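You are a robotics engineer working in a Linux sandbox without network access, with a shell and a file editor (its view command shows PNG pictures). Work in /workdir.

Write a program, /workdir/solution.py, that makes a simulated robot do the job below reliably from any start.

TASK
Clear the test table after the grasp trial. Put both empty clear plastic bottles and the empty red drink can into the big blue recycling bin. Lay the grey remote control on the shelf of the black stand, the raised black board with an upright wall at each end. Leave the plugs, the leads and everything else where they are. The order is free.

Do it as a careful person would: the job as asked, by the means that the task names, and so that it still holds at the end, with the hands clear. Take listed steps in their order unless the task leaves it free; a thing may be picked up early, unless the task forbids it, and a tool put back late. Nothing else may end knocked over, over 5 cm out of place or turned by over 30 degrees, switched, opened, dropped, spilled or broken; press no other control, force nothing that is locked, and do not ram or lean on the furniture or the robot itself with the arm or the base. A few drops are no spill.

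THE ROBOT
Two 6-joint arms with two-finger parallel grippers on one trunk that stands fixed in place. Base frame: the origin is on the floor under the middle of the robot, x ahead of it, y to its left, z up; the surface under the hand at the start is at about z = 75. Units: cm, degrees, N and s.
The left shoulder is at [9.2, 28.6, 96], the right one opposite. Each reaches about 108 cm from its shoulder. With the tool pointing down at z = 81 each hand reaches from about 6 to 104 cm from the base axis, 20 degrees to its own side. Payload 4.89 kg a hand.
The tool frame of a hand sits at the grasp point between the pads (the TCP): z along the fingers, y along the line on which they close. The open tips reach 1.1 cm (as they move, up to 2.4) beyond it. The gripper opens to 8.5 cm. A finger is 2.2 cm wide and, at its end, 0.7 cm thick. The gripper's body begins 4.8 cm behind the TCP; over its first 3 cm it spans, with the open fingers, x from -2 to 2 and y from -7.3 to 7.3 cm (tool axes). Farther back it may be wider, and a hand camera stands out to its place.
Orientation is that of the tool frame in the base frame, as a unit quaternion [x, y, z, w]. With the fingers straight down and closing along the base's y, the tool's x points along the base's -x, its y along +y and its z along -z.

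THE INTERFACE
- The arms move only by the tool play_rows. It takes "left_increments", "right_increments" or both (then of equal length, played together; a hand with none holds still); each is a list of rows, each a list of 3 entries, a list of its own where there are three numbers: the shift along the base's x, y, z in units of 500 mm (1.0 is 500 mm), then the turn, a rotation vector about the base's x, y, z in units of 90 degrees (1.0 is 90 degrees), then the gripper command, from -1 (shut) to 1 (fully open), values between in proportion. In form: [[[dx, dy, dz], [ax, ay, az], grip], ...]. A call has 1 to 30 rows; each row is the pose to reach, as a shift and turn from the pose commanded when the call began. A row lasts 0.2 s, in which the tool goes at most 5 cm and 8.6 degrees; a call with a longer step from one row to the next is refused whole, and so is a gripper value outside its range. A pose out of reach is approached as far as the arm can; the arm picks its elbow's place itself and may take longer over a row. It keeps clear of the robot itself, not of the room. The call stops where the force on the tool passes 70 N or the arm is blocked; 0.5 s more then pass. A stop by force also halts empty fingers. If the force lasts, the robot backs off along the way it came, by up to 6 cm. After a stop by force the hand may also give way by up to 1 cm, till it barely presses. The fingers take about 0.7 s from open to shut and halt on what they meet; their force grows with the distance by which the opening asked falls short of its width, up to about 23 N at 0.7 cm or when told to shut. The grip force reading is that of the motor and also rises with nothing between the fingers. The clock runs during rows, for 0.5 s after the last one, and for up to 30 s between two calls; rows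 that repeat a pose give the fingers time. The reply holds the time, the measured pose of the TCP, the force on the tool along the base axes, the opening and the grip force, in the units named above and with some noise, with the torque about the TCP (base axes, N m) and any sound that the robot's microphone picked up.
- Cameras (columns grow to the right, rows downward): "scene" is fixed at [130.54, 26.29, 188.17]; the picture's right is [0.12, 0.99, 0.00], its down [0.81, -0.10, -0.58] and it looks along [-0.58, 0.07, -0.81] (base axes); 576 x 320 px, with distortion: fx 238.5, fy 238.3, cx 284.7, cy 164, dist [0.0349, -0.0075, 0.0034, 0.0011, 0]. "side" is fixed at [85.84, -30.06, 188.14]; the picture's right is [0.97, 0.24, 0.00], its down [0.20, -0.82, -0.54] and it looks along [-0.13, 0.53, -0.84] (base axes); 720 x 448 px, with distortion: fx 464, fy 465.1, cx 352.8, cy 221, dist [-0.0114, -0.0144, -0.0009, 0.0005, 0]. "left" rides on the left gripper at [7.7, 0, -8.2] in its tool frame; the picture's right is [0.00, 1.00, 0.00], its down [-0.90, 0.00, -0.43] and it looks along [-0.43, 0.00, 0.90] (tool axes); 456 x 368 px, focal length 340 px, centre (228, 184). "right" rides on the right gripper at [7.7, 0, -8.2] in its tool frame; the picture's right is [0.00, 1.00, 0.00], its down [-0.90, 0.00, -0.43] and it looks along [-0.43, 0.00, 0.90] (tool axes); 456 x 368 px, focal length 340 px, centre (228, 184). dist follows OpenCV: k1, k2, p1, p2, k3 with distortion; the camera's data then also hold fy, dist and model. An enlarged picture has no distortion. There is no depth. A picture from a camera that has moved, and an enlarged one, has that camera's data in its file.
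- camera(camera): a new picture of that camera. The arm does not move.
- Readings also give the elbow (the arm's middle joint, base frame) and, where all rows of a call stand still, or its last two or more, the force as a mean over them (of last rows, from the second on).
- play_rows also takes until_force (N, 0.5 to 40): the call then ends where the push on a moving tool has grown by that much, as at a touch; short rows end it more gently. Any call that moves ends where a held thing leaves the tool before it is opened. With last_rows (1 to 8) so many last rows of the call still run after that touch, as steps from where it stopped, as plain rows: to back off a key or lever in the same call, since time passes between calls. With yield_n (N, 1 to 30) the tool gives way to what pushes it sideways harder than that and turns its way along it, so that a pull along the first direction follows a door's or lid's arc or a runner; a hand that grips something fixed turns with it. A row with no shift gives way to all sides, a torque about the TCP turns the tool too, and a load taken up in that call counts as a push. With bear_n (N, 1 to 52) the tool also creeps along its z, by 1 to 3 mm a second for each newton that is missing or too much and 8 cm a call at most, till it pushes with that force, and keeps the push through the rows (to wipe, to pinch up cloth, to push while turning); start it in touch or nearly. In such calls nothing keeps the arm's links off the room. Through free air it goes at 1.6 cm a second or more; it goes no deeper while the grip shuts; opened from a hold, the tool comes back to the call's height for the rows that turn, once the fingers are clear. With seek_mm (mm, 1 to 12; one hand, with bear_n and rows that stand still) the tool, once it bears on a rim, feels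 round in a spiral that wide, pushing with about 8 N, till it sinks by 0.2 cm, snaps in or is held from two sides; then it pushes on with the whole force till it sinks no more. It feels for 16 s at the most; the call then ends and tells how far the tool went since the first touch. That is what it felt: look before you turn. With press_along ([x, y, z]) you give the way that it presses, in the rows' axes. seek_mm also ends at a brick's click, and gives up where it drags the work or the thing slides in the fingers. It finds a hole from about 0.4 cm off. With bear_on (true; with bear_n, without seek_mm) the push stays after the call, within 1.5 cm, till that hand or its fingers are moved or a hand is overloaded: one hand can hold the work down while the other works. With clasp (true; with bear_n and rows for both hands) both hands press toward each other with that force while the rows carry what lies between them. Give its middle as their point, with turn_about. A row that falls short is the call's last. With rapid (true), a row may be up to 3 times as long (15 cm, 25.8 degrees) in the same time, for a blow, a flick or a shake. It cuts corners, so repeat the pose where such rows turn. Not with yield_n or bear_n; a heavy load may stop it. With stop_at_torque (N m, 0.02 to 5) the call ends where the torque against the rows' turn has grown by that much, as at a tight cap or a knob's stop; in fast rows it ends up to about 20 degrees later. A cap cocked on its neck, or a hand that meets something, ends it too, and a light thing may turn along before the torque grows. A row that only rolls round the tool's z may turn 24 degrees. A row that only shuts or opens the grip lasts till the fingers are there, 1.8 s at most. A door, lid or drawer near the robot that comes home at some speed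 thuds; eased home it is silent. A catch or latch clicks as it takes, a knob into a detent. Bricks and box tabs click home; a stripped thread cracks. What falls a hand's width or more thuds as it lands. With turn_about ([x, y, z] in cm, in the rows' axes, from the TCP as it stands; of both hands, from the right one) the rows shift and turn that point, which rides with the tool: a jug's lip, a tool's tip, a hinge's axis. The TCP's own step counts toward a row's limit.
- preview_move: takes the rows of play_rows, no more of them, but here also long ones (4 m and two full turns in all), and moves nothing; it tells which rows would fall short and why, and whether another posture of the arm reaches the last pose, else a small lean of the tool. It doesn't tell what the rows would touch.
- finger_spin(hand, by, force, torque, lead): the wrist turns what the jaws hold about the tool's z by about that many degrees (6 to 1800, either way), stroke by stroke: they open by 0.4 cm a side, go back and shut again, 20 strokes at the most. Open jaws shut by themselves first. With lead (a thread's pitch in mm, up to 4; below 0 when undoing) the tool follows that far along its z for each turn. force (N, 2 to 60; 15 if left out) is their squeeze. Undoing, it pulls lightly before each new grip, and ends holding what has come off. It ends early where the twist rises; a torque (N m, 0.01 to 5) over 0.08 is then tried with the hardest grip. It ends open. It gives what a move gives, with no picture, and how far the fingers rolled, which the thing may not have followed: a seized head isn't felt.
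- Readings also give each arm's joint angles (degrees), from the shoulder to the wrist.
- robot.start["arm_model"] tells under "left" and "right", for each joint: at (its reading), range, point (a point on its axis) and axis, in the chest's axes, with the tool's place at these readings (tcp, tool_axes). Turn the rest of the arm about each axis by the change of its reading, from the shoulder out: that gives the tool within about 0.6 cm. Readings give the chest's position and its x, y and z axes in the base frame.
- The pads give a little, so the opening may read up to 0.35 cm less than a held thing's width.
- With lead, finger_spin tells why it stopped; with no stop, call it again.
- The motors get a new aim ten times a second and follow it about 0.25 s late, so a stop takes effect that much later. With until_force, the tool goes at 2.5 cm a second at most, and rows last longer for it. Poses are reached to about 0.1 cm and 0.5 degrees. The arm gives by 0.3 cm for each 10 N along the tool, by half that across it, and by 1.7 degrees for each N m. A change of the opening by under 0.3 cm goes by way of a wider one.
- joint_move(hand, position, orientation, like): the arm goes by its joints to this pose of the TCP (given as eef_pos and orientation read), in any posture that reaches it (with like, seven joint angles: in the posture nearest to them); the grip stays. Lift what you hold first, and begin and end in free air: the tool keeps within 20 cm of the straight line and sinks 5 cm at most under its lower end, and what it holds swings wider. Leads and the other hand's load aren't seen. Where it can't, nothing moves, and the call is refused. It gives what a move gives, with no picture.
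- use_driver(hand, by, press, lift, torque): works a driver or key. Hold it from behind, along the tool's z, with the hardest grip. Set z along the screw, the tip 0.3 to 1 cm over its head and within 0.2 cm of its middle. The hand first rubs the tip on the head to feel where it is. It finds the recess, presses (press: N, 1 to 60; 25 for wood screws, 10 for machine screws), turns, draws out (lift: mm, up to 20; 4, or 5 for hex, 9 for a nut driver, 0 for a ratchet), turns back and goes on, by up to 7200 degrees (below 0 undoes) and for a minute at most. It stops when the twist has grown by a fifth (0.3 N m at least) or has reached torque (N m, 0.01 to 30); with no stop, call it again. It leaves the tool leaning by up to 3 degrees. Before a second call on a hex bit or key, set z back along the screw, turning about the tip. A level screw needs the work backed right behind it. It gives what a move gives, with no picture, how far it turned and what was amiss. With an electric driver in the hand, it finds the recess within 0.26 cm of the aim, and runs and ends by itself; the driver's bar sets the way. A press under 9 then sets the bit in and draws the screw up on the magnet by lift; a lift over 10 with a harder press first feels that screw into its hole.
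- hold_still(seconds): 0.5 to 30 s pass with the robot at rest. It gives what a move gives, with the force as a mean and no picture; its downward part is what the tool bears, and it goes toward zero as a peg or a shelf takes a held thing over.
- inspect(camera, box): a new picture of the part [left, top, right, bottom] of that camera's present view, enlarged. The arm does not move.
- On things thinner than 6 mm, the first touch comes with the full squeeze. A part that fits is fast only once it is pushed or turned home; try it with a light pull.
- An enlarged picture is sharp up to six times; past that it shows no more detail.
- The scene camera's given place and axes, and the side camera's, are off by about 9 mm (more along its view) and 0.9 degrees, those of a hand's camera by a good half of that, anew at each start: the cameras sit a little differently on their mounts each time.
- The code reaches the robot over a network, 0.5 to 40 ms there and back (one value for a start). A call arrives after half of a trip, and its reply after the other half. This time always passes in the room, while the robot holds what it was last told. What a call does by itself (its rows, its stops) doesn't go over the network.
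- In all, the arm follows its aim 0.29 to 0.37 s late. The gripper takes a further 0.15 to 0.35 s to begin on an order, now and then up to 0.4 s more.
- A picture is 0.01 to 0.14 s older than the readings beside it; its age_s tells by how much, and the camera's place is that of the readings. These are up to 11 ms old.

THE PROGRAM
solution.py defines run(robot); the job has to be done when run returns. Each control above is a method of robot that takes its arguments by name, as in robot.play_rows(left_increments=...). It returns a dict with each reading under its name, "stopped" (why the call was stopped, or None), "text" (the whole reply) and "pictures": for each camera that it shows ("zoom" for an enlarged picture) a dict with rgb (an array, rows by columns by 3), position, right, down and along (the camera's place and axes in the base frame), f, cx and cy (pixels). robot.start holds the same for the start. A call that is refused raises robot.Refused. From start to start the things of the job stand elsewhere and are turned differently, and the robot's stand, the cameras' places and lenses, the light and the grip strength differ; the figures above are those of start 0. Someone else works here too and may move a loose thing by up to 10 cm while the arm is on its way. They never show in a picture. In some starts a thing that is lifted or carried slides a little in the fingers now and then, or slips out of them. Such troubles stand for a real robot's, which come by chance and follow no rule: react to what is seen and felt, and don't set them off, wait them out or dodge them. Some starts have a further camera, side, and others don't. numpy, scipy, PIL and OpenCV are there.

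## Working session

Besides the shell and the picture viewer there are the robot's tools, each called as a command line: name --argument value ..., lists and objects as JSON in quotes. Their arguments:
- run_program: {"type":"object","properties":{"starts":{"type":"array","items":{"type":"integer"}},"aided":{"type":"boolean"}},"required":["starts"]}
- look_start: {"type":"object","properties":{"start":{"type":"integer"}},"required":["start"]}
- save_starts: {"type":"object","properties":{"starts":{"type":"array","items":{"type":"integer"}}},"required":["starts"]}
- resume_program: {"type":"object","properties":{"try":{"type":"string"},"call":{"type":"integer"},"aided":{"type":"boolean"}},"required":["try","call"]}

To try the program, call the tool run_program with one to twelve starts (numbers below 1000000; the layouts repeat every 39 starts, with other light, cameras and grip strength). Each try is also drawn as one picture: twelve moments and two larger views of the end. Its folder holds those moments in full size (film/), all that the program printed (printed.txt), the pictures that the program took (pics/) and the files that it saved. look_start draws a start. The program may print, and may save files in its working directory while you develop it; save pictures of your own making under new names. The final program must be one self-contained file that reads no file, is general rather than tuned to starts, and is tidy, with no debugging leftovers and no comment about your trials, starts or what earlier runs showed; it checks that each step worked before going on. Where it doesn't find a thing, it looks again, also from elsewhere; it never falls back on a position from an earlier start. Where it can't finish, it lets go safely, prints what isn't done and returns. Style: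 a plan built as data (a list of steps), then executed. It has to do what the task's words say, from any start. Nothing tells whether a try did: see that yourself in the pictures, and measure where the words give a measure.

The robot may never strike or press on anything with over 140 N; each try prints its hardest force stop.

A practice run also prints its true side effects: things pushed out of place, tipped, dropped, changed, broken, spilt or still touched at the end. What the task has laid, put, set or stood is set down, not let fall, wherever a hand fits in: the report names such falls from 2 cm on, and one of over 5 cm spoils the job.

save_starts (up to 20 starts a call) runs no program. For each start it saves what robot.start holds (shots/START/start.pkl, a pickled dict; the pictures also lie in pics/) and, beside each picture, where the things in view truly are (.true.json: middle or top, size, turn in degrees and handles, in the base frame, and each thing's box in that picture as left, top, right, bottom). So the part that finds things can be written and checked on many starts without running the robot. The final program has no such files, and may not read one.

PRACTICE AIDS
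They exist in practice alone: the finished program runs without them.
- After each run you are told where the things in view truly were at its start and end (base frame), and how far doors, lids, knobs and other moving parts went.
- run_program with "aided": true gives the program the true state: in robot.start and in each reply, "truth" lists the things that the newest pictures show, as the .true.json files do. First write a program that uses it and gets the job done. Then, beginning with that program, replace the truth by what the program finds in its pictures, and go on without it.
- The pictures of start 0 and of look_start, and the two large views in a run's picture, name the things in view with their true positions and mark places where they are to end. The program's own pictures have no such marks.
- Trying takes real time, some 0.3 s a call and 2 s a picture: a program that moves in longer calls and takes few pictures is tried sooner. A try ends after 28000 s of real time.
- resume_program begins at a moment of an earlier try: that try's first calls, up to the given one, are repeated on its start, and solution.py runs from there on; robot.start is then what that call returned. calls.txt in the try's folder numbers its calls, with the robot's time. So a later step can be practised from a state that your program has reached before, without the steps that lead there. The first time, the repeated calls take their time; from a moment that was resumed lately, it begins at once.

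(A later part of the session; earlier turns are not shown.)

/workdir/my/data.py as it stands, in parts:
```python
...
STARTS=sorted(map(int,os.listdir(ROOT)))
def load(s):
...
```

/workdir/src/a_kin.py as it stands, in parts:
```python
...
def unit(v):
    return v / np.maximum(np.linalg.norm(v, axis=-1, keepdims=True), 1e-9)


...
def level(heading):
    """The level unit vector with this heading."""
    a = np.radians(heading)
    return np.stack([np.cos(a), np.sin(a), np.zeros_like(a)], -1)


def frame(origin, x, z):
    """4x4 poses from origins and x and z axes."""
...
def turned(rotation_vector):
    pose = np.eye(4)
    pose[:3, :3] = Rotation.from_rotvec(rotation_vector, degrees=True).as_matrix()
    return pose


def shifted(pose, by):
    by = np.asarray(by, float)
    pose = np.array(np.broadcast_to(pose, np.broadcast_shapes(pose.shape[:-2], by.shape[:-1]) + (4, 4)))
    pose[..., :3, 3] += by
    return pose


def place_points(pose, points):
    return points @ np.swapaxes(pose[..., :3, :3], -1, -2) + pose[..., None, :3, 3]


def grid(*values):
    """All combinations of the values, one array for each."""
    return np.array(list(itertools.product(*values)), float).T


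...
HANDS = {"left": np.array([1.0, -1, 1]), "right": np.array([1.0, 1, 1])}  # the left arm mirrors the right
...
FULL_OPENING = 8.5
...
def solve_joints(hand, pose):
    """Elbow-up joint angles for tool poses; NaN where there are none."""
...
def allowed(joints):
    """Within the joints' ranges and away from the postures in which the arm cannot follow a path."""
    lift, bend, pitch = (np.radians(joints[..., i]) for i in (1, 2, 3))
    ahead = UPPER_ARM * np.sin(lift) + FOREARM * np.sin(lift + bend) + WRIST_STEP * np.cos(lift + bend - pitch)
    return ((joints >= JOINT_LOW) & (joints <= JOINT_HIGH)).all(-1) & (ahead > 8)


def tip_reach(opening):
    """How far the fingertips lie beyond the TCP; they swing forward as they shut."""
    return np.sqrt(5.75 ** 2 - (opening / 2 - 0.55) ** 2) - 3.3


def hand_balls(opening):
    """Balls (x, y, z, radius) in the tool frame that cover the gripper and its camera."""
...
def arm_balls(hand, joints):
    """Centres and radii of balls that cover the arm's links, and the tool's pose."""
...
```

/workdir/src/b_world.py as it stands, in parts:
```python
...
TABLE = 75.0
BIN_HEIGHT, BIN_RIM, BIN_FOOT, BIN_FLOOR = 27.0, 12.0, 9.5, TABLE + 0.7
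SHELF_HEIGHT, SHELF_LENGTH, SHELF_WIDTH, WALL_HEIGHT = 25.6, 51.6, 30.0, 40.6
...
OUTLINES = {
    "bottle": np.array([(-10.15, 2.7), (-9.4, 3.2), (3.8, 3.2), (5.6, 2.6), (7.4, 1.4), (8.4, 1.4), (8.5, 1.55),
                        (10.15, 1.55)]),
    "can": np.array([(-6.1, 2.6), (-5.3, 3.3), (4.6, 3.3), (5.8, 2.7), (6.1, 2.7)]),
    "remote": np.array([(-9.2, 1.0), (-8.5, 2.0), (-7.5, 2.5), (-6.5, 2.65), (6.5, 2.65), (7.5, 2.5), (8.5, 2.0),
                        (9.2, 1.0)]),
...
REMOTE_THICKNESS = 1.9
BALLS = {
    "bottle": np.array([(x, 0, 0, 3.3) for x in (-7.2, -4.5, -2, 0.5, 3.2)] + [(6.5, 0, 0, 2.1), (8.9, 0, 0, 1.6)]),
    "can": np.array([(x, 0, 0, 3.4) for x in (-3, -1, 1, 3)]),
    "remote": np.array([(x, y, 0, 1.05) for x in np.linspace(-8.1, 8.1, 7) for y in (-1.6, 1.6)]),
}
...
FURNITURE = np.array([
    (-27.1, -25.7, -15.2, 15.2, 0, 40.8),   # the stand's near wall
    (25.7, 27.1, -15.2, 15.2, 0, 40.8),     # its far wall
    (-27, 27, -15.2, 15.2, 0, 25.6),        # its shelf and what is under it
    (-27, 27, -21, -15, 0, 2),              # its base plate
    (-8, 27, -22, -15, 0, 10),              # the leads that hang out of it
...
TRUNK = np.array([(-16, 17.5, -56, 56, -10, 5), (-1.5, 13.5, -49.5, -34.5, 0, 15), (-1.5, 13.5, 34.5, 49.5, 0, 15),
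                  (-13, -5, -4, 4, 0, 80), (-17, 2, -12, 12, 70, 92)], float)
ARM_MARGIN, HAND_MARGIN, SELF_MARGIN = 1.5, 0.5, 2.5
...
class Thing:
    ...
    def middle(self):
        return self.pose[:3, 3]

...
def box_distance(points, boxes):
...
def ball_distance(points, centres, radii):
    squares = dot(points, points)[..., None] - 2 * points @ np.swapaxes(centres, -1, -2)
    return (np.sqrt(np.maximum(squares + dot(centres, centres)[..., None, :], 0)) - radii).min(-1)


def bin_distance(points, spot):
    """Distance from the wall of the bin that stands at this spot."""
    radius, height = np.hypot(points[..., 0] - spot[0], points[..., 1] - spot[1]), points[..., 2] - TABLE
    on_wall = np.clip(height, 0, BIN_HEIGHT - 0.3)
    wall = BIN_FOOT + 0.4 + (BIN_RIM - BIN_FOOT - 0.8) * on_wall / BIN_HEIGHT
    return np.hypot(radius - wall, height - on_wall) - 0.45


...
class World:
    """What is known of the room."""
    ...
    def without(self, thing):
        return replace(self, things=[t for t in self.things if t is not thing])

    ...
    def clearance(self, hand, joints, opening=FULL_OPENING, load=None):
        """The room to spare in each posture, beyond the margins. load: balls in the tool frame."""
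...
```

View /workdir/my/m.png

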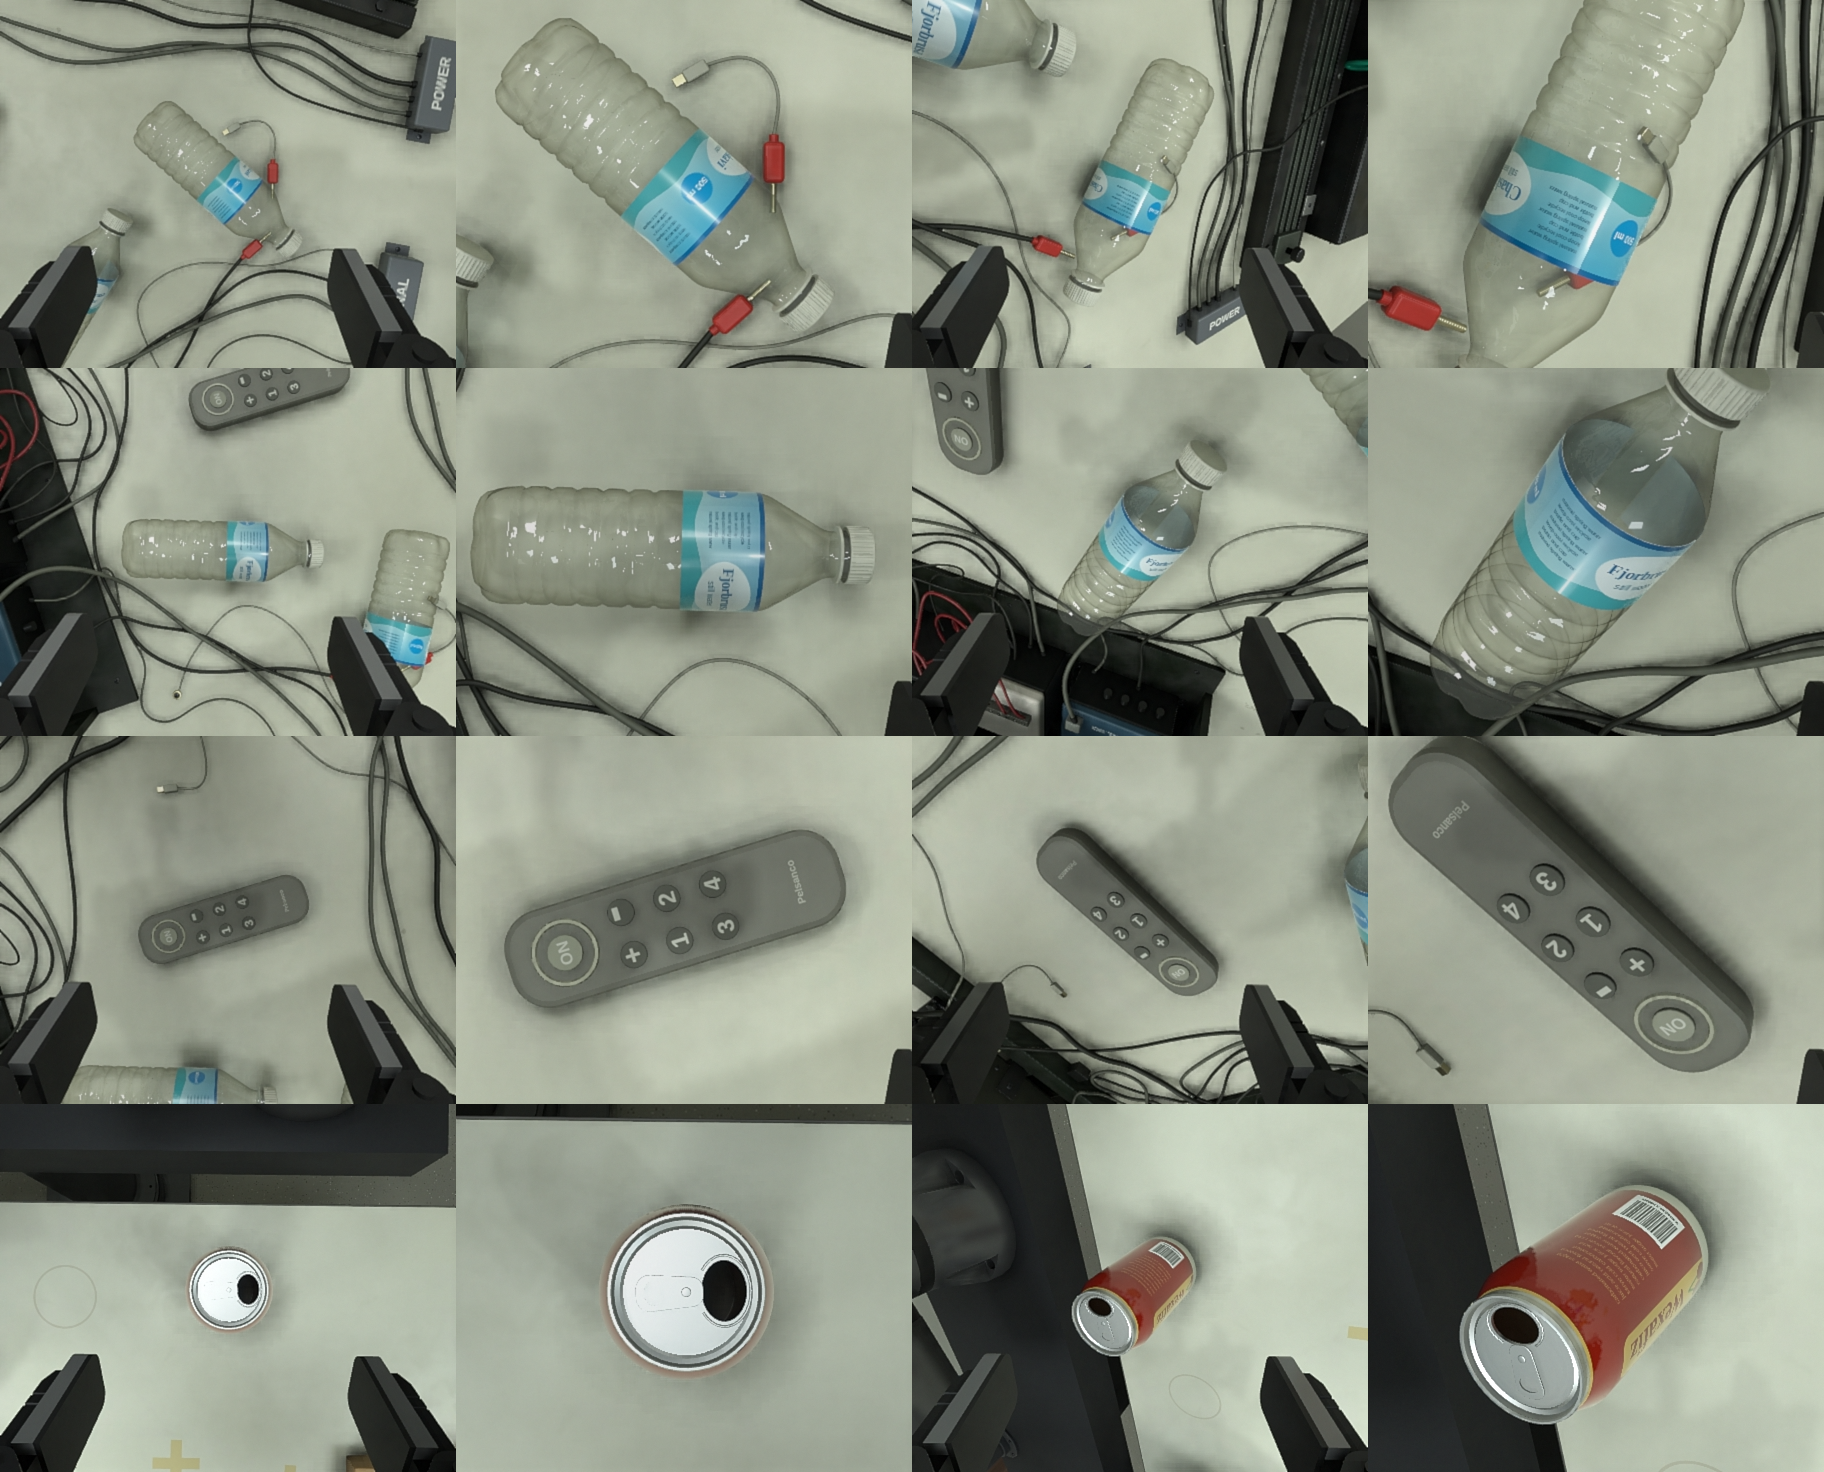

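```bash
cd /workdir/src; cat > d_grasp.py <<'E'


# ---------------------------------------------------------------- choosing grasps and places

CAP = 9.1  # from a bottle's middle to the middle of its cap


@dataclass
class Grasp:
    """One way to take a thing."""
    held: np.ndarray    # the thing's pose in the tool frame
    width: float        # between the pads when they hold it
    opening: float      # on the way there
    cost: float
    tools: np.ndarray   # the tool poses that give this grasp


@dataclass
class Reach:
    """A straight way in, from a hover pose to the goal, and back."""
    hand: str
    hover: np.ndarray
    goal: np.ndarray
    score: float


def tilted_tool(point, along, tilt, flip):
    """A tool that closes across the level direction along, its wrist tilted over toward that side."""
    c, s = np.cos(np.radians(tilt)), np.sin(np.radians(tilt))
    return frame(point, flip * (s * Z - c * along), -c * Z - s * along)


def grasps_of(thing):
    """The ways in which a thing can be taken as it lies or stands."""
    grasps = []

    def add(tools, width, opening, cost):
        tools = tools.reshape(-1, 4, 4)
        grasps.append(Grasp(np.linalg.inv(tools[0]) @ thing.pose, width, opening, cost, tools))

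    for flip in (1, -1):
        if thing.standing:
            point, width = (CAP, 3.1) if thing.kind == "bottle" else (3.5, 6.6)
            for tilt in (0, 12, 24, 36)[flip < 0:]:
                tools = tilted_tool(thing.middle + point * Z, level(np.arange(0, 360, 15.0)), tilt, flip)
                add(tools, width, FULL_OPENING, tilt / 40)
        elif thing.kind == "remote":
            for offset, tilt in grid(np.arange(-5.4, 5.5, 1.8), np.arange(-48, 49, 8)).T:
                tool = tilted_tool(thing.middle + offset * thing.axis, thing.axis, tilt, flip)
                tool = shifted(tool, -(tip_reach(5.3) - 0.5) * tool[:3, 2])
                low = tool[2, 3] + tip_reach(5.3) * tool[2, 2] - 1.1 * abs(tool[2, 0])
                tool = shifted(tool, (thing.middle[2] - REMOTE_THICKNESS / 2 + 0.3 - low) * Z)
                add(tool, 5.3, FULL_OPENING, (offset / 4) ** 2 + abs(tilt) / 60)
        elif flip > 0:
            ends = [(CAP, 3.1, 0), (-8.2, 6.4, 3)] if thing.kind == "bottle" else [(3.3, 6.6, 0), (-3.6, 6.6, 0)]
            for (point, width, cost), tilt in itertools.product(ends, (56, 50, 44, 38)):
                tool = tilted_tool(thing.middle + point * thing.axis, np.sign(point) * thing.axis, tilt, flip)
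                add(shifted(tool, -0.8 * tool[:3, 2]), width, min(width + 4, FULL_OPENING), cost + abs(tilt - 52) / 20)
    return grasps


def load_of(kind, held):
    """The held thing's balls in the tool frame."""
    return np.c_[place_points(held, BALLS[kind][:, :3]), BALLS[kind][:, 3]]


def best_reach(world, hand, goals, ways_out, opening, load=None, costs=0.0, enough=1.2):
    """Of the goals with their straight ways out, the one with the most room and the least cost."""
    hovers = shifted(goals, ways_out)
    shares = np.array([0, 0.08, 0.2, 0.35, 0.5, 0.75, 1])
    joints = solve_joints(hand, shifted(goals[:, None], shares[:, None] * (hovers - goals)[:, None, :3, 3]))
    joints[np.abs(np.diff(joints, axis=1)).max((1, 2)) > 45] = np.nan
    costs = costs + np.maximum(22 - joints[..., 2].min(1), 0) / 10 + np.abs(joints[:, 0, 5]) / 400
    order = np.flatnonzero(np.isfinite(costs))
    order, best = order[np.argsort(costs[order])], None
    for first in range(0, len(order), 200):
        some = order[first:first + 200]
        if best and 2 * enough - costs[some[0]] <= best.score:
            break
        room = np.full(len(some), float(enough))
        for i in range(len(shares)):
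            fits = room > 0
            spare = world.clearance(hand, joints[some[fits], i], opening, load)
            room[fits] = np.minimum(room[fits], np.where(spare > 0, spare + 0.3 * shares[i], spare))
        scores = np.where(room > 0, 2 * room - costs[some], -np.inf)
        if scores.max() > (best.score if best else -np.inf):
            i = some[scores.argmax()]
            best = Reach(hand, hovers[i], goals[i], scores.max())
    return best


def reach_to_pick(world, hand, thing, grasp):
    ways_out = 9 * unit(Z - grasp.tools[:, :3, 2])
    return best_reach(world.without(thing), hand, grasp.tools, ways_out, grasp.opening)


def upright(kind, held, lean):
    """The tool's pose when the held bottle or can stands on the origin, leaning by so much toward the tool."""
    up = held[:3, 0] * -np.sign(held[:3, 0] @ held[:3, 3] + 1e-6)
    across = unit(Y - up * up[1])
    tool = np.linalg.inv(frame(held[:3, 3], np.cross(across, up), up))
    tool = turned(np.sign(tool[0, 2]) * lean * Y) @ tool
    pose = tool @ held
    outline = OUTLINES[kind]
    lows = outline[:, 0] * pose[2, 0] - outline[:, 1] * np.hypot(pose[0, 0], pose[1, 0])
    foot = outline[0, 0] * np.sign(pose[2, 0]) * pose[:3, 0]
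    return shifted(tool, -np.r_[foot[:2], lows.min()])


def reach_into_bin(world, hand, kind, held, width):
    """Where to stand a bottle or the can in the bin."""
    ring, bearing, turn, lean = grid((5.4, 4.4), np.arange(0, 360, 30), np.arange(0, 360, 20), (0, 8))
    tools = np.where(lean[:, None, None] > 0, upright(kind, held, 8), upright(kind, held, 0))
    feet = np.r_[world.bin, BIN_FLOOR] + ring[:, None] * level(bearing)
    goals = frame(feet + 1.0 * Z, level(turn), Z) @ tools
    costs = lean / 16 + (5.4 - ring) * 0.7
    return best_reach(world, hand, goals, (BIN_HEIGHT + 3) * Z, min(width + 2, FULL_OPENING), load_of(kind, held), costs)


def reach_onto_shelf(world, hand, kind, held, width):
    """Where to lay the remote, all of it well inside the shelf's edges."""
    x, y, turn = grid(np.arange(-20, 13, 2.5), np.arange(-10, 11, 2.5), np.arange(0, 360, 12))
    up = Z * -np.sign(held[2, 2])
    poses = frame(np.c_[x, y, np.full(len(x), SHELF_HEIGHT + REMOTE_THICKNESS / 2 + 1.5)], level(turn), up)
    corners = np.abs(place_points(poses, BALLS[kind][:, :3])).max(1) + 1.05
    border = np.minimum(SHELF_LENGTH / 2 - corners[:, 0], SHELF_WIDTH / 2 - corners[:, 1])
    goals = world.stand @ poses[border > 1.2] @ np.linalg.inv(held)
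    costs = np.maximum(5 - border[border > 1.2], 0) / 3
    return best_reach(world, hand, goals, 7 * unit(Z - goals[:, :3, 2]), width + 2, load_of(kind, held), costs)


def plan_transfer(world, thing, reach_to_place, hands=HANDS):
    """The best (grasp, pick, place) for moving a thing, or None."""
    picks = [(grasp, reach_to_pick(world, hand, thing, grasp)) for grasp in grasps_of(thing) for hand in hands]
    picks = sorted(((g, p) for g, p in picks if p), key=lambda gp: gp[0].cost - gp[1].score)
    best, best_score = None, -np.inf
    for grasp, pick in picks[:40]:
        if pick.score - grasp.cost + 2.0 <= best_score:
            break
        place = reach_to_place(world.without(thing), pick.hand, thing.kind, grasp.held, grasp.width)
        if place and pick.score - grasp.cost + place.score > best_score:
            best, best_score = (grasp, pick, place), pick.score - grasp.cost + place.score
    return best
E
cd ../my; cat > lib.py <<'E'
import glob,os
_src=''.join(open(f).read() for f in sorted(glob.glob('/workdir/src/[a-y]_*.py')))
open('/workdir/my/_sol.py','w').write(_src)
from _sol import *
from data import *
PARK=np.array([-50,-20,95,75,90,0.])
def tworld(s):
    st,d=load(s); w=World()
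    w.stand=frame([*d['black stand shelf'][0]['top'][:2],TABLE],X,Z); w.bin=np.array(d['recycling bin'][0]['centre'][:2])
    w.things.append(Thing('can',frame(d['drink can'][0]['centre'],Z,X)))
    for t in d['water bottle']: w.things.append(Thing('bottle',frame(t['centre'],level(t['yaw']-90.),Z)))
    t=d['remote control'][0]; w.things.append(Thing('remote',frame(t['centre'],level(t['yaw']*1.),Z)))
    w.joints={h:PARK for h in HANDS}
    return w
E
cat > t3.py <<'E'
from lib import *
import time,sys
def desc(p,thing):
    if not p: return '   --   '
    g,a,b=p; tilt=np.degrees(np.arccos(-a.goal[2,2])); off=(np.linalg.inv(g.held))[0,3]
    return f'{a.hand[0]} t{tilt:2.0f} o{off:4.1f} {a.score:4.1f} {b.score:4.1f}'
for s in STARTS:
    w=tworld(s); out=[]; t=time.time()
    for th in list(w.things):
        if th.kind=='remote':
            w.things=[th]
            p=plan_transfer(w,th,reach_onto_shelf); out.append(desc(p,th))
            w2=replace(w,bin=None); p=plan_transfer(w2,th,reach_onto_shelf); out.append('nobin '+desc(p,th))
        else:
            p=plan_transfer(w,th,reach_into_bin); out.append(desc(p,th))
            if p: th.pose=shifted(p[2].goal@p[0].held,-Z)
            else: w=w.without(th)
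    print(s,' | '.join(out),round(time.time()-t,1),flush=True)
E
timeout 550 python3 t3.py
```

```text
0 l t24 o 3.5  1.2  1.6 |    --    | l t56 o 9.8  1.7  2.1 |    --    | nobin    --    1.9
1 l t12 o 3.5  2.4  0.2 | r t50 o 9.7  1.2  1.2 | r t50 o 9.7  2.2  0.4 |    --    | nobin    --    4.9
3 l t24 o 3.5  2.4  0.8 | r t44 o 9.7  2.0  0.8 | r t50 o 9.7  2.2  0.8 |    --    | nobin    --    3.8
4 l t12 o 3.5  2.2  0.2 |    --    | r t50 o 9.7  2.2  1.4 |    --    | nobin    --    4.3
5 l t12 o 3.5  2.4  0.2 | r t44 o 9.7  2.0  0.8 | r t50 o 9.7  2.2  0.8 |    --    | nobin    --    5.9
6 l t36 o 3.5 -0.1  0.6 |    --    | r t38 o 9.6  2.1 -0.1 |    --    | nobin l t40 o-2.8  1.5  2.2 2.0
7 l t24 o 3.5  2.1  1.6 |    --    | l t56 o 9.8  1.6  2.1 |    --    | nobin    --    1.6
8 l t12 o 3.5  2.4  0.2 | r t38 o 9.6  2.0  0.6 | r t50 o 9.7  2.2  0.6 | r t40 o 2.8  1.0  2.3 | nobin r t40 o 2.8  1.0  2.3 6.5
9    --    | r t50 o 9.7  0.0 -0.1 |    --    |    --    | nobin l t40 o-1.0  1.9  2.2 2.2
10 l t12 o 3.5  2.4  0.2 | r t38 o 9.6  1.1  0.8 | r t56 o 9.8  2.2  1.2 | r t24 o 0.6  2.3  2.4 | nobin r t24 o 0.6  2.3  2.4 7.1
11 l t24 o 3.5  2.4  0.9 |    --    | r t56 o 9.8  2.2  1.7 |    --    | nobin r t48 o-0.6  1.8  1.7 5.1
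12 l t12 o 3.5  2.4  0.2 | r t44 o 9.7  2.0  0.8 | r t56 o 9.8  2.2  1.7 |    --    | nobin    --    3.6
13 l t24 o 3.5  2.4  0.2 | r t44 o 9.7  2.0  0.8 | r t50 o 9.7  2.2  0.5 |    --    | nobin    --    3.0
14 l t12 o 3.5  2.3  0.2 | r t38 o 9.6  2.0  0.6 | r t50 o 9.7  2.2  0.6 |    --    | nobin r t40 o-4.6  0.6  2.3 4.1
15 l t24 o 3.5  2.4  1.1 |    --    |    --    |    --    | nobin    --    3.5
16    --    | r t38 o 9.6 -0.1 -0.4 |    --    |    --    | nobin    --    1.2
17 l t24 o 3.5  2.1  1.2 | l t44 o 9.7  2.0  0.7 | l t56 o 9.8  1.7  1.8 |    --    | nobin    --    4.0
18 l t12 o 3.5  2.3  0.2 | r t38 o 9.6  2.0  0.6 | r t50 o 9.7  2.2  0.7 | r t24 o-0.6  2.4  1.9 | nobin r t24 o-0.6  2.4  1.9 6.7
19 l t12 o 3.5  2.3  0.2 | r t50 o 9.7  1.2  1.2 | r t50 o 9.7  2.2  0.4 |    --    | nobin    --    4.0
20 l t12 o 3.5  2.4  0.2 | r t38 o 9.6  2.0  0.6 | r t50 o 9.7  2.2  0.6 | r t24 o-0.6  2.4  1.9 | nobin r t24 o-0.6  2.4  1.9 5.6
21 r t24 o 3.5  1.7  0.8 |    --    |    --    |    --    | nobin    --    4.0
22 l t12 o 3.5  2.4  0.2 | r t44 o 9.7  2.0  0.8 | r t56 o 9.8  2.2  1.3 | r t24 o-0.6  2.3  2.4 | nobin r t24 o-0.6  2.3  2.4 6.7
23 l t12 o 3.5  2.4  0.2 | r t38 o 9.6  2.0  0.6 | r t50 o 9.7  2.2  0.6 | r t32 o-2.6  2.2  2.1 | nobin r t32 o-2.6  2.2  2.1 8.9
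24 l t24 o 3.5  2.4  0.7 | r t44 o 9.7  2.0  0.8 | r t50 o 9.7  2.2  1.1 |    --    | nobin    --    5.9
25 l t12 o 3.5  2.4  0.2 | r t50 o 9.7  1.2  1.2 | r t50 o 9.7  2.2  0.3 |    --    | nobin    --    3.3
26 l t12 o 3.5  2.4  0.2 | r t38 o 9.6  0.8  0.6 | r t50 o 9.7  2.2  0.6 |    --    | nobin    --    5.6
27 r t24 o 3.5  2.3  1.6 |    --    | r t38 o 9.6  0.2  0.4 |    --    | nobin r t40 o 2.8  0.6  2.3 4.6
28 l t12 o 3.5  2.4  0.2 | r t38 o 9.6  2.0  0.6 | r t50 o 9.7  2.2  0.6 | r t48 o 0.6  1.6  1.5 | nobin r t48 o 0.6  1.6  1.5 5.4
29 l t12 o 3.5  2.4  0.2 | r t38 o 9.6  0.5  0.6 | r t50 o 9.7  2.2  0.6 |    --    | nobin    --    5.0
30 r t24 o 3.5  1.7  1.6 |    --    | r t38 o 9.6  0.2  0.4 |    --    | nobin r t24 o 2.4  1.2  2.4 2.4
31 l t12 o 3.5  2.4  0.2 |    --    | r t50 o 9.7  2.2  1.4 | r t48 o-1.2  1.7  2.1 | nobin r t48 o-1.2  1.7  2.1 5.5
32 l t24 o 3.5  2.4  0.8 | r t44 o 9.7  2.0  0.7 | r t50 o 9.7  2.2  0.5 | r t24 o-0.6  2.3  1.9 | nobin r t24 o-0.6  2.3  1.9 9.7
33    --    |    --    | l t50 o 9.7  1.0  1.4 |    --    | nobin    --    3.9
34 l t24 o 3.5  2.4  0.5 | r t44 o 9.7  2.0  0.6 | r t56 o 9.8  2.2  0.7 | r t40 o 1.0  1.7  2.1 | nobin r t40 o 1.0  1.7  2.1 8.8
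36 l t12 o 3.5  0.6  0.2 | l t44 o 9.7  2.0  0.5 | l t50 o 9.7  1.9  0.7 |    --    | nobin    --    4.2
37 l t24 o 3.5  2.4  0.6 |    --    | r t50 o 9.7  2.2  1.2 |    --    | nobin    --    7.6
38 l t12 o 3.5  2.4  0.3 |    --    | r t50 o 9.7  2.2  1.2 |    --    | nobin    --    3.4
```

```bash
cd /workdir/my; cat >> lib.py <<'E'
ARMN=['sh']*2+['upper']*13+['elbow']*4+['fore']*11+['w1']*5+['w2']*4+['w3']*2
def why(w,hand,q,opening=8.5,load=None):
    if not allowed(q): return 'joints '+str(np.round(q))
    links,lr,tool=arm_balls(hand,q); balls=hand_balls(opening); names=ARMN+[f'hand{np.round(b[:3],1)}' for b in balls]
    m=np.r_[np.full(len(lr),ARM_MARGIN),np.where(balls[:,3]<1,0,HAND_MARGIN)]
    if load is not None: balls=np.vstack([balls,load]); names+=['load']*len(load); m=np.r_[m,np.zeros(len(load))]
    P=np.r_[links,place_points(tool,balls[:,:3])]; R=np.r_[lr,balls[:,3]]+m
    D={'table':P[:,2]-TABLE,'trunk':box_distance(P-TABLE*Z,TRUNK)}
    if w.bin is not None: D['bin']=bin_distance(P,w.bin)
    for i,b in enumerate(FURNITURE): D[f'furn{i}']=box_distance(place_points(np.linalg.inv(w.stand),P),b[None])
    for i,t in enumerate(w.things): D[f'{t.kind}{i}']=ball_distance(P,place_points(t.pose,BALLS[t.kind][:,:3]),BALLS[t.kind][:,3])
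    L=sorted(((d-R)[2:].min(),k,names[2+(d-R)[2:].argmin()]) for k,d in D.items())
    return f'c={w.clearance(hand,q[None],opening,load)[0]:.1f} q={np.round(q)} '+'; '.join(f'{a:.1f} {k}-{n}' for a,k,n in L[:2])
E
cat > t4.py <<'E'
from lib import *
for s in (9,16,33,4):
    w=tworld(s); th=w.things[0]
    print('start',s,th.middle,w.bin)
    for g in grasps_of(th):
        p=reach_to_pick(w,'left',th,g)
        q=solve_joints('left',g.tools); c=w.without(th).clearance('left',q)
        print('  pick',round(g.cost*40),p and round(p.score,1),why(w.without(th),'left',q[c.argmax()]))
        ring, bearing, turn = grid((5.4, 4.4,3.4), np.arange(0, 360, 30), np.arange(0, 360, 20))
        goals=frame(np.r_[w.bin,BIN_FLOOR+1]+ring[:,None]*level(bearing),level(turn),Z)@upright('can',g.held,0)
        q=solve_joints('left',goals); L=load_of('can',g.held); c=w.without(th).clearance('left',q,8.5,L)
        print('     place',ring[c.argmax()],(c>0).sum(),why(w.without(th),'left',q[c.argmax()],8.5,L))
for s in (4,0):
    w=tworld(s); th=w.things[1]
    for h in HANDS:
      for g in grasps_of(th)[:4]:
        q=solve_joints(h,g.tools); print(s,h,why(w.without(th),h,q[0],g.opening))
E
python3 t4.py
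```

```text
start 9 [25.4 60.  81.1] [32.4 28.3]
  pick 0 None c=-3.0 q=[-73. -22. 155. 133.  90. -73.] -3.0 bin-upper; 1.6 trunk-upper
     place 3.4 39 c=0.4 q=[  6. -12. 145. 134.  90. -54.] 0.4 bin-hand[-4.6 -1.  -8.2]; 1.4 table-load
  pick 12 None c=-2.6 q=[-61. -16. 153. 137. 102. -91.] -2.6 bin-upper; 0.9 trunk-upper
     place 3.4 0 c=-0.6 q=[ -7. -20. 155. 146.  84. 153.] -0.6 bin-hand[ 8.3  0.  -9.4]; 1.4 table-load
  pick 24 None c=-1.3 q=[-96. -25. 155. 115.  71.  51.] -1.3 bin-upper; 1.9 trunk-upper
     place 3.4 52 c=1.1 q=[ -8. -13. 144. 110.  78.  30.] 1.1 bin-hand[ 8.3  0.  -9.4]; 1.4 table-load
  pick 36 None c=0.7 q=[-105.  -20.  154.  106.   66.   39.] 0.7 bin-upper; 1.7 trunk-upper
     place 5.4 0 c=-1.3 q=[ 14.  -2. 138. 109. 115. -40.] -1.3 bin-w3; 1.4 table-load
  pick 12 None c=-2.6 q=[-61. -16. 153. 137. 102.  89.] -2.6 bin-upper; 0.9 trunk-upper
     place 4.4 94 c=1.3 q=[  -1.  -18.  148.  124.   80. -121.] 1.3 bin-hand[-4.6  1.  -8.2]; 1.4 table-load
  pick 24 None c=-1.3 q=[ -96.  -25.  155.  115.   71. -129.] -1.3 bin-upper; 1.9 trunk-upper
     place 5.4 28 c=1.0 q=[  -7.  -17.  148.  116.   71. -130.] 1.0 bin-load; 1.4 table-load
  pick 36 None c=0.7 q=[-105.  -20.  154.  106.   66. -141.] 0.7 bin-upper; 1.7 trunk-upper
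     place 5.4 0 c=-1.3 q=[ 14.  -2. 138. 109. 115. 140.] -1.3 bin-w3; 1.4 table-load
start 16 [34.8 59.5 81.1] [31.4 30.3]
  pick 0 None c=-3.8 q=[-55.  -7. 145. 139.  90. -55.] -3.8 bin-upper; 0.4 trunk-upper
     place 3.4 39 c=0.4 q=[-10. -20. 151. 130.  90.  50.] 0.4 bin-hand[-4.6  1.  -8.2]; 1.4 table-load
  pick 12 None c=-2.8 q=[-46.  -3. 144. 140. 102. -91.] -2.8 bin-upper; 0.1 trunk-upper
     place 3.4 0 c=-0.6 q=[   4.  -16.  153.  148.   95. -156.] -0.6 bin-hand[ 8.3  0.  -9.4]; 1.4 table-load
  pick 24 None c=-1.6 q=[-37.   0. 145. 149. 114. -98.] -1.6 bin-upper; 0.3 trunk-upper
     place 3.4 52 c=1.1 q=[-21. -29. 157. 123.  66.  78.] 1.1 bin-hand[ 8.3  0.  -9.4]; 1.4 trunk-upper
  pick 36 None c=-0.9 q=[-31.   7. 138. 135. 125. -72.] -0.9 bin-upper; 0.7 trunk-upper
     place 5.4 0 c=-1.3 q=[-19. -15. 147. 104.  67.  35.] -1.3 bin-w3; 1.4 table-load
  pick 12 None c=-2.8 q=[-46.  -3. 144. 140. 102.  89.] -2.8 bin-upper; 0.1 trunk-upper
     place 4.4 94 c=1.3 q=[  -5.  -22.  150.  121.   80. -126.] 1.3 bin-hand[-4.6  1.  -8.2]; 1.4 table-load
  pick 24 None c=-1.6 q=[-37.   0. 145. 149. 114.  82.] -1.6 bin-upper; 0.3 trunk-upper
     place 5.4 27 c=1.0 q=[  4. -13. 146. 118. 110. 127.] 1.0 bin-load; 1.4 table-load
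  pick 36 None c=-0.9 q=[-31.   7. 138. 135. 125. 108.] -0.9 bin-upper; 0.7 trunk-upper
     place 5.4 0 c=-1.3 q=[ -19.  -15.  147.  104.   67. -145.] -1.3 bin-w3; 1.4 table-load
start 33 [62.8 37.8 81.1] [37.6 50.8]
  pick 0 1.0 c=0.5 q=[ -9.  23. 110. 132.  90.  36.] 0.5 furn0-hand[ 0.  -5.4 -7. ]; 0.6 furn2-hand[ 0.  -5.4 -7. ]
     place 3.4 40 c=0.4 q=[-33.  -9. 144. 134.  90. -93.] 0.4 bin-hand[-4.6 -1.  -8.2]; 0.5 trunk-upper
  pick 12 None c=-0.1 q=[-14.  21. 115. 139.  78. 106.] -0.1 bin-w1; 0.1 furn0-hand[ 0.  -5.8 -4.3]
     place 3.4 0 c=-0.6 q=[-35.  -7. 139. 120.  89.   5.] -0.6 bin-hand[ 8.3  0.  -9.4]; 0.4 trunk-upper
  pick 24 None c=-0.7 q=[-20.  22. 115. 134.  66.  85.] -0.7 bin-w1; -0.5 furn0-hand[ 0.  -5.8 -4.3]
     place 3.4 51 c=0.9 q=[-28.  -4. 140. 127. 112. -66.] 0.9 trunk-upper; 1.1 bin-hand[ 8.3  0.  -9.4]
  pick 36 None c=-0.5 q=[   5.   28.  113.  149.  125. -102.] -0.5 bin-w1; -0.3 furn0-hand[ 0.   5.8 -4.3]
     place 5.4 0 c=-1.3 q=[-56. -10. 147. 120.  58.  59.] -1.3 bin-w3; 0.5 trunk-upper
  pick 12 None c=-0.1 q=[-14.  21. 115. 139.  78. -74.] -0.1 bin-w1; 0.1 furn0-hand[ 0.   5.8 -4.3]
     place 3.4 93 c=0.4 q=[-35. -10. 142. 122.  97. 146.] 0.4 bin-hand[ 0.   5.8 -4.3]; 0.4 trunk-upper
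  pick 24 None c=-0.7 q=[-20.  22. 115. 134.  66. -95.] -0.7 bin-w1; -0.5 furn0-hand[ 0.   5.8 -4.3]
     place 4.4 26 c=0.7 q=[-30.  -5. 142. 128. 112. 112.] 0.7 bin-hand[ 8.3  0.  -9.4]; 0.8 trunk-upper
  pick 36 None c=-0.5 q=[  5.  28. 113. 149. 125.  78.] -0.5 bin-w1; -0.3 furn0-hand[ 0.  -5.8 -4.3]
     place 5.4 0 c=-1.3 q=[ -56.  -10.  147.  120.   58. -121.] -1.3 bin-w3; 0.5 trunk-upper
start 4 [29.  35.4 81.1] [33.3 -5.3]
  pick 0 2.4 c=1.5 q=[-18. -30. 158. 128.  90. -18.] 1.5 trunk-upper; 8.4 table-hand[-0.7 -4.6  0.7]
     place 3.4 40 c=0.2 q=[  49.   19.  113.  131.   90. -111.] 0.2 trunk-upper; 0.4 bin-hand[-4.6  1.  -8.2]
  pick 12 2.4 c=2.0 q=[ -4. -22. 156. 135. 102. -95.] 2.0 trunk-upper; 8.3 table-hand[-0.7 -4.6  0.7]
     place 3.4 0 c=-0.6 q=[ 42.  16. 116. 126.  79.  61.] -0.6 bin-hand[ 8.3  0.  -9.4]; 0.1 trunk-upper
  pick 24 2.4 c=2.0 q=[  0.  -9. 145. 119. 107. -42.] 2.0 trunk-upper; 8.2 table-hand[-0.7 -4.6  0.7]
     place 3.4 48 c=0.3 q=[ 53.  22. 109. 120. 112. -65.] 0.3 trunk-upper; 0.6 bin-hand[ 0.  -5.8 -4.3]
  pick 36 2.4 c=2.0 q=[  1.   1. 137. 105. 107. -25.] 2.0 trunk-upper; 8.2 table-hand[-0.7 -4.6  0.7]
     place 5.4 0 c=-1.3 q=[ 54.  26. 105. 114. 122. -61.] -1.3 bin-w3; 0.4 trunk-upper
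  pick 12 2.2 c=2.0 q=[ -4. -22. 156. 135. 102.  85.] 2.0 trunk-upper; 8.3 table-hand[ 0.7 -4.6  0.7]
     place 3.4 94 c=0.1 q=[ 49.  21. 113. 142.  99.  48.] 0.1 trunk-upper; 0.4 bin-hand[ 0.  -5.8 -4.3]
  pick 24 2.2 c=2.0 q=[  0.  -9. 145. 119. 107. 138.] 2.0 trunk-upper; 8.2 table-hand[ 0.7 -4.6  0.7]
     place 4.4 24 c=0.3 q=[ 52.  20. 114. 133. 114.  92.] 0.3 trunk-upper; 0.4 bin-hand[ 8.3  0.  -9.4]
  pick 36 2.2 c=2.0 q=[  1.   1. 137. 105. 107. 155.] 2.0 trunk-upper; 8.2 table-hand[ 0.7 -4.6  0.7]
     place 5.4 0 c=-1.3 q=[ 54.  26. 105. 114. 122. 119.] -1.3 bin-w3; 0.4 trunk-upper
4 left joints [nan nan nan nan nan nan]
4 left c=-6.0 q=[  47.   64.   71.  184.  102. -169.] -6.0 bin-fore; 0.1 trunk-upper
4 left c=-5.7 q=[  47.   62.   70.  175.  101. -168.] -5.7 bin-fore; 0.1 trunk-upper
4 left c=-5.4 q=[  47.   61.   67.  166.  100. -168.] -5.4 bin-fore; 0.1 trunk-upper
4 right joints [nan nan nan nan nan nan]
4 right c=0.2 q=[  12.   44.  128.  213.  121. -149.] 0.2 bin-w2; 0.8 furn13-hand[-4.6  1.  -8.2]
4 right c=1.1 q=[  10.   40.  128.  204.  117. -148.] 1.1 bin-w2; 1.8 furn13-hand[-4.6  1.  -8.2]
4 right c=1.9 q=[   8.   36.  127.  195.  113. -147.] 1.9 trunk-upper; 1.9 table-hand[-0.7 -3.9  1.2]
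0 left joints [nan nan nan nan nan nan]
0 left joints [nan nan nan nan nan nan]
0 left c=-5.9 q=[ 13.  42. 124. 209.  78. 167.] -5.9 bin-w2; 1.7 trunk-upper
0 left c=-6.0 q=[ 14.  39. 123. 199.  80. 166.] -6.0 bin-w2; 1.7 trunk-upper
0 right c=-5.6 q=[  48.   58.   80.  154.  145. -109.] -5.6 bin-w3; -0.1 furn13-hand[-4.6  1.  -8.2]
0 right c=-5.1 q=[  47.   55.   81.  150.  139. -108.] -5.1 bin-w3; 0.1 trunk-upper
0 right c=-3.4 q=[  46.   53.   81.  147.  133. -108.] -3.4 bin-w3; 0.1 trunk-upper
0 right c=-1.4 q=[  44.   52.   81.  144.  127. -109.] -1.4 bin-w3; 0.1 trunk-upper
```

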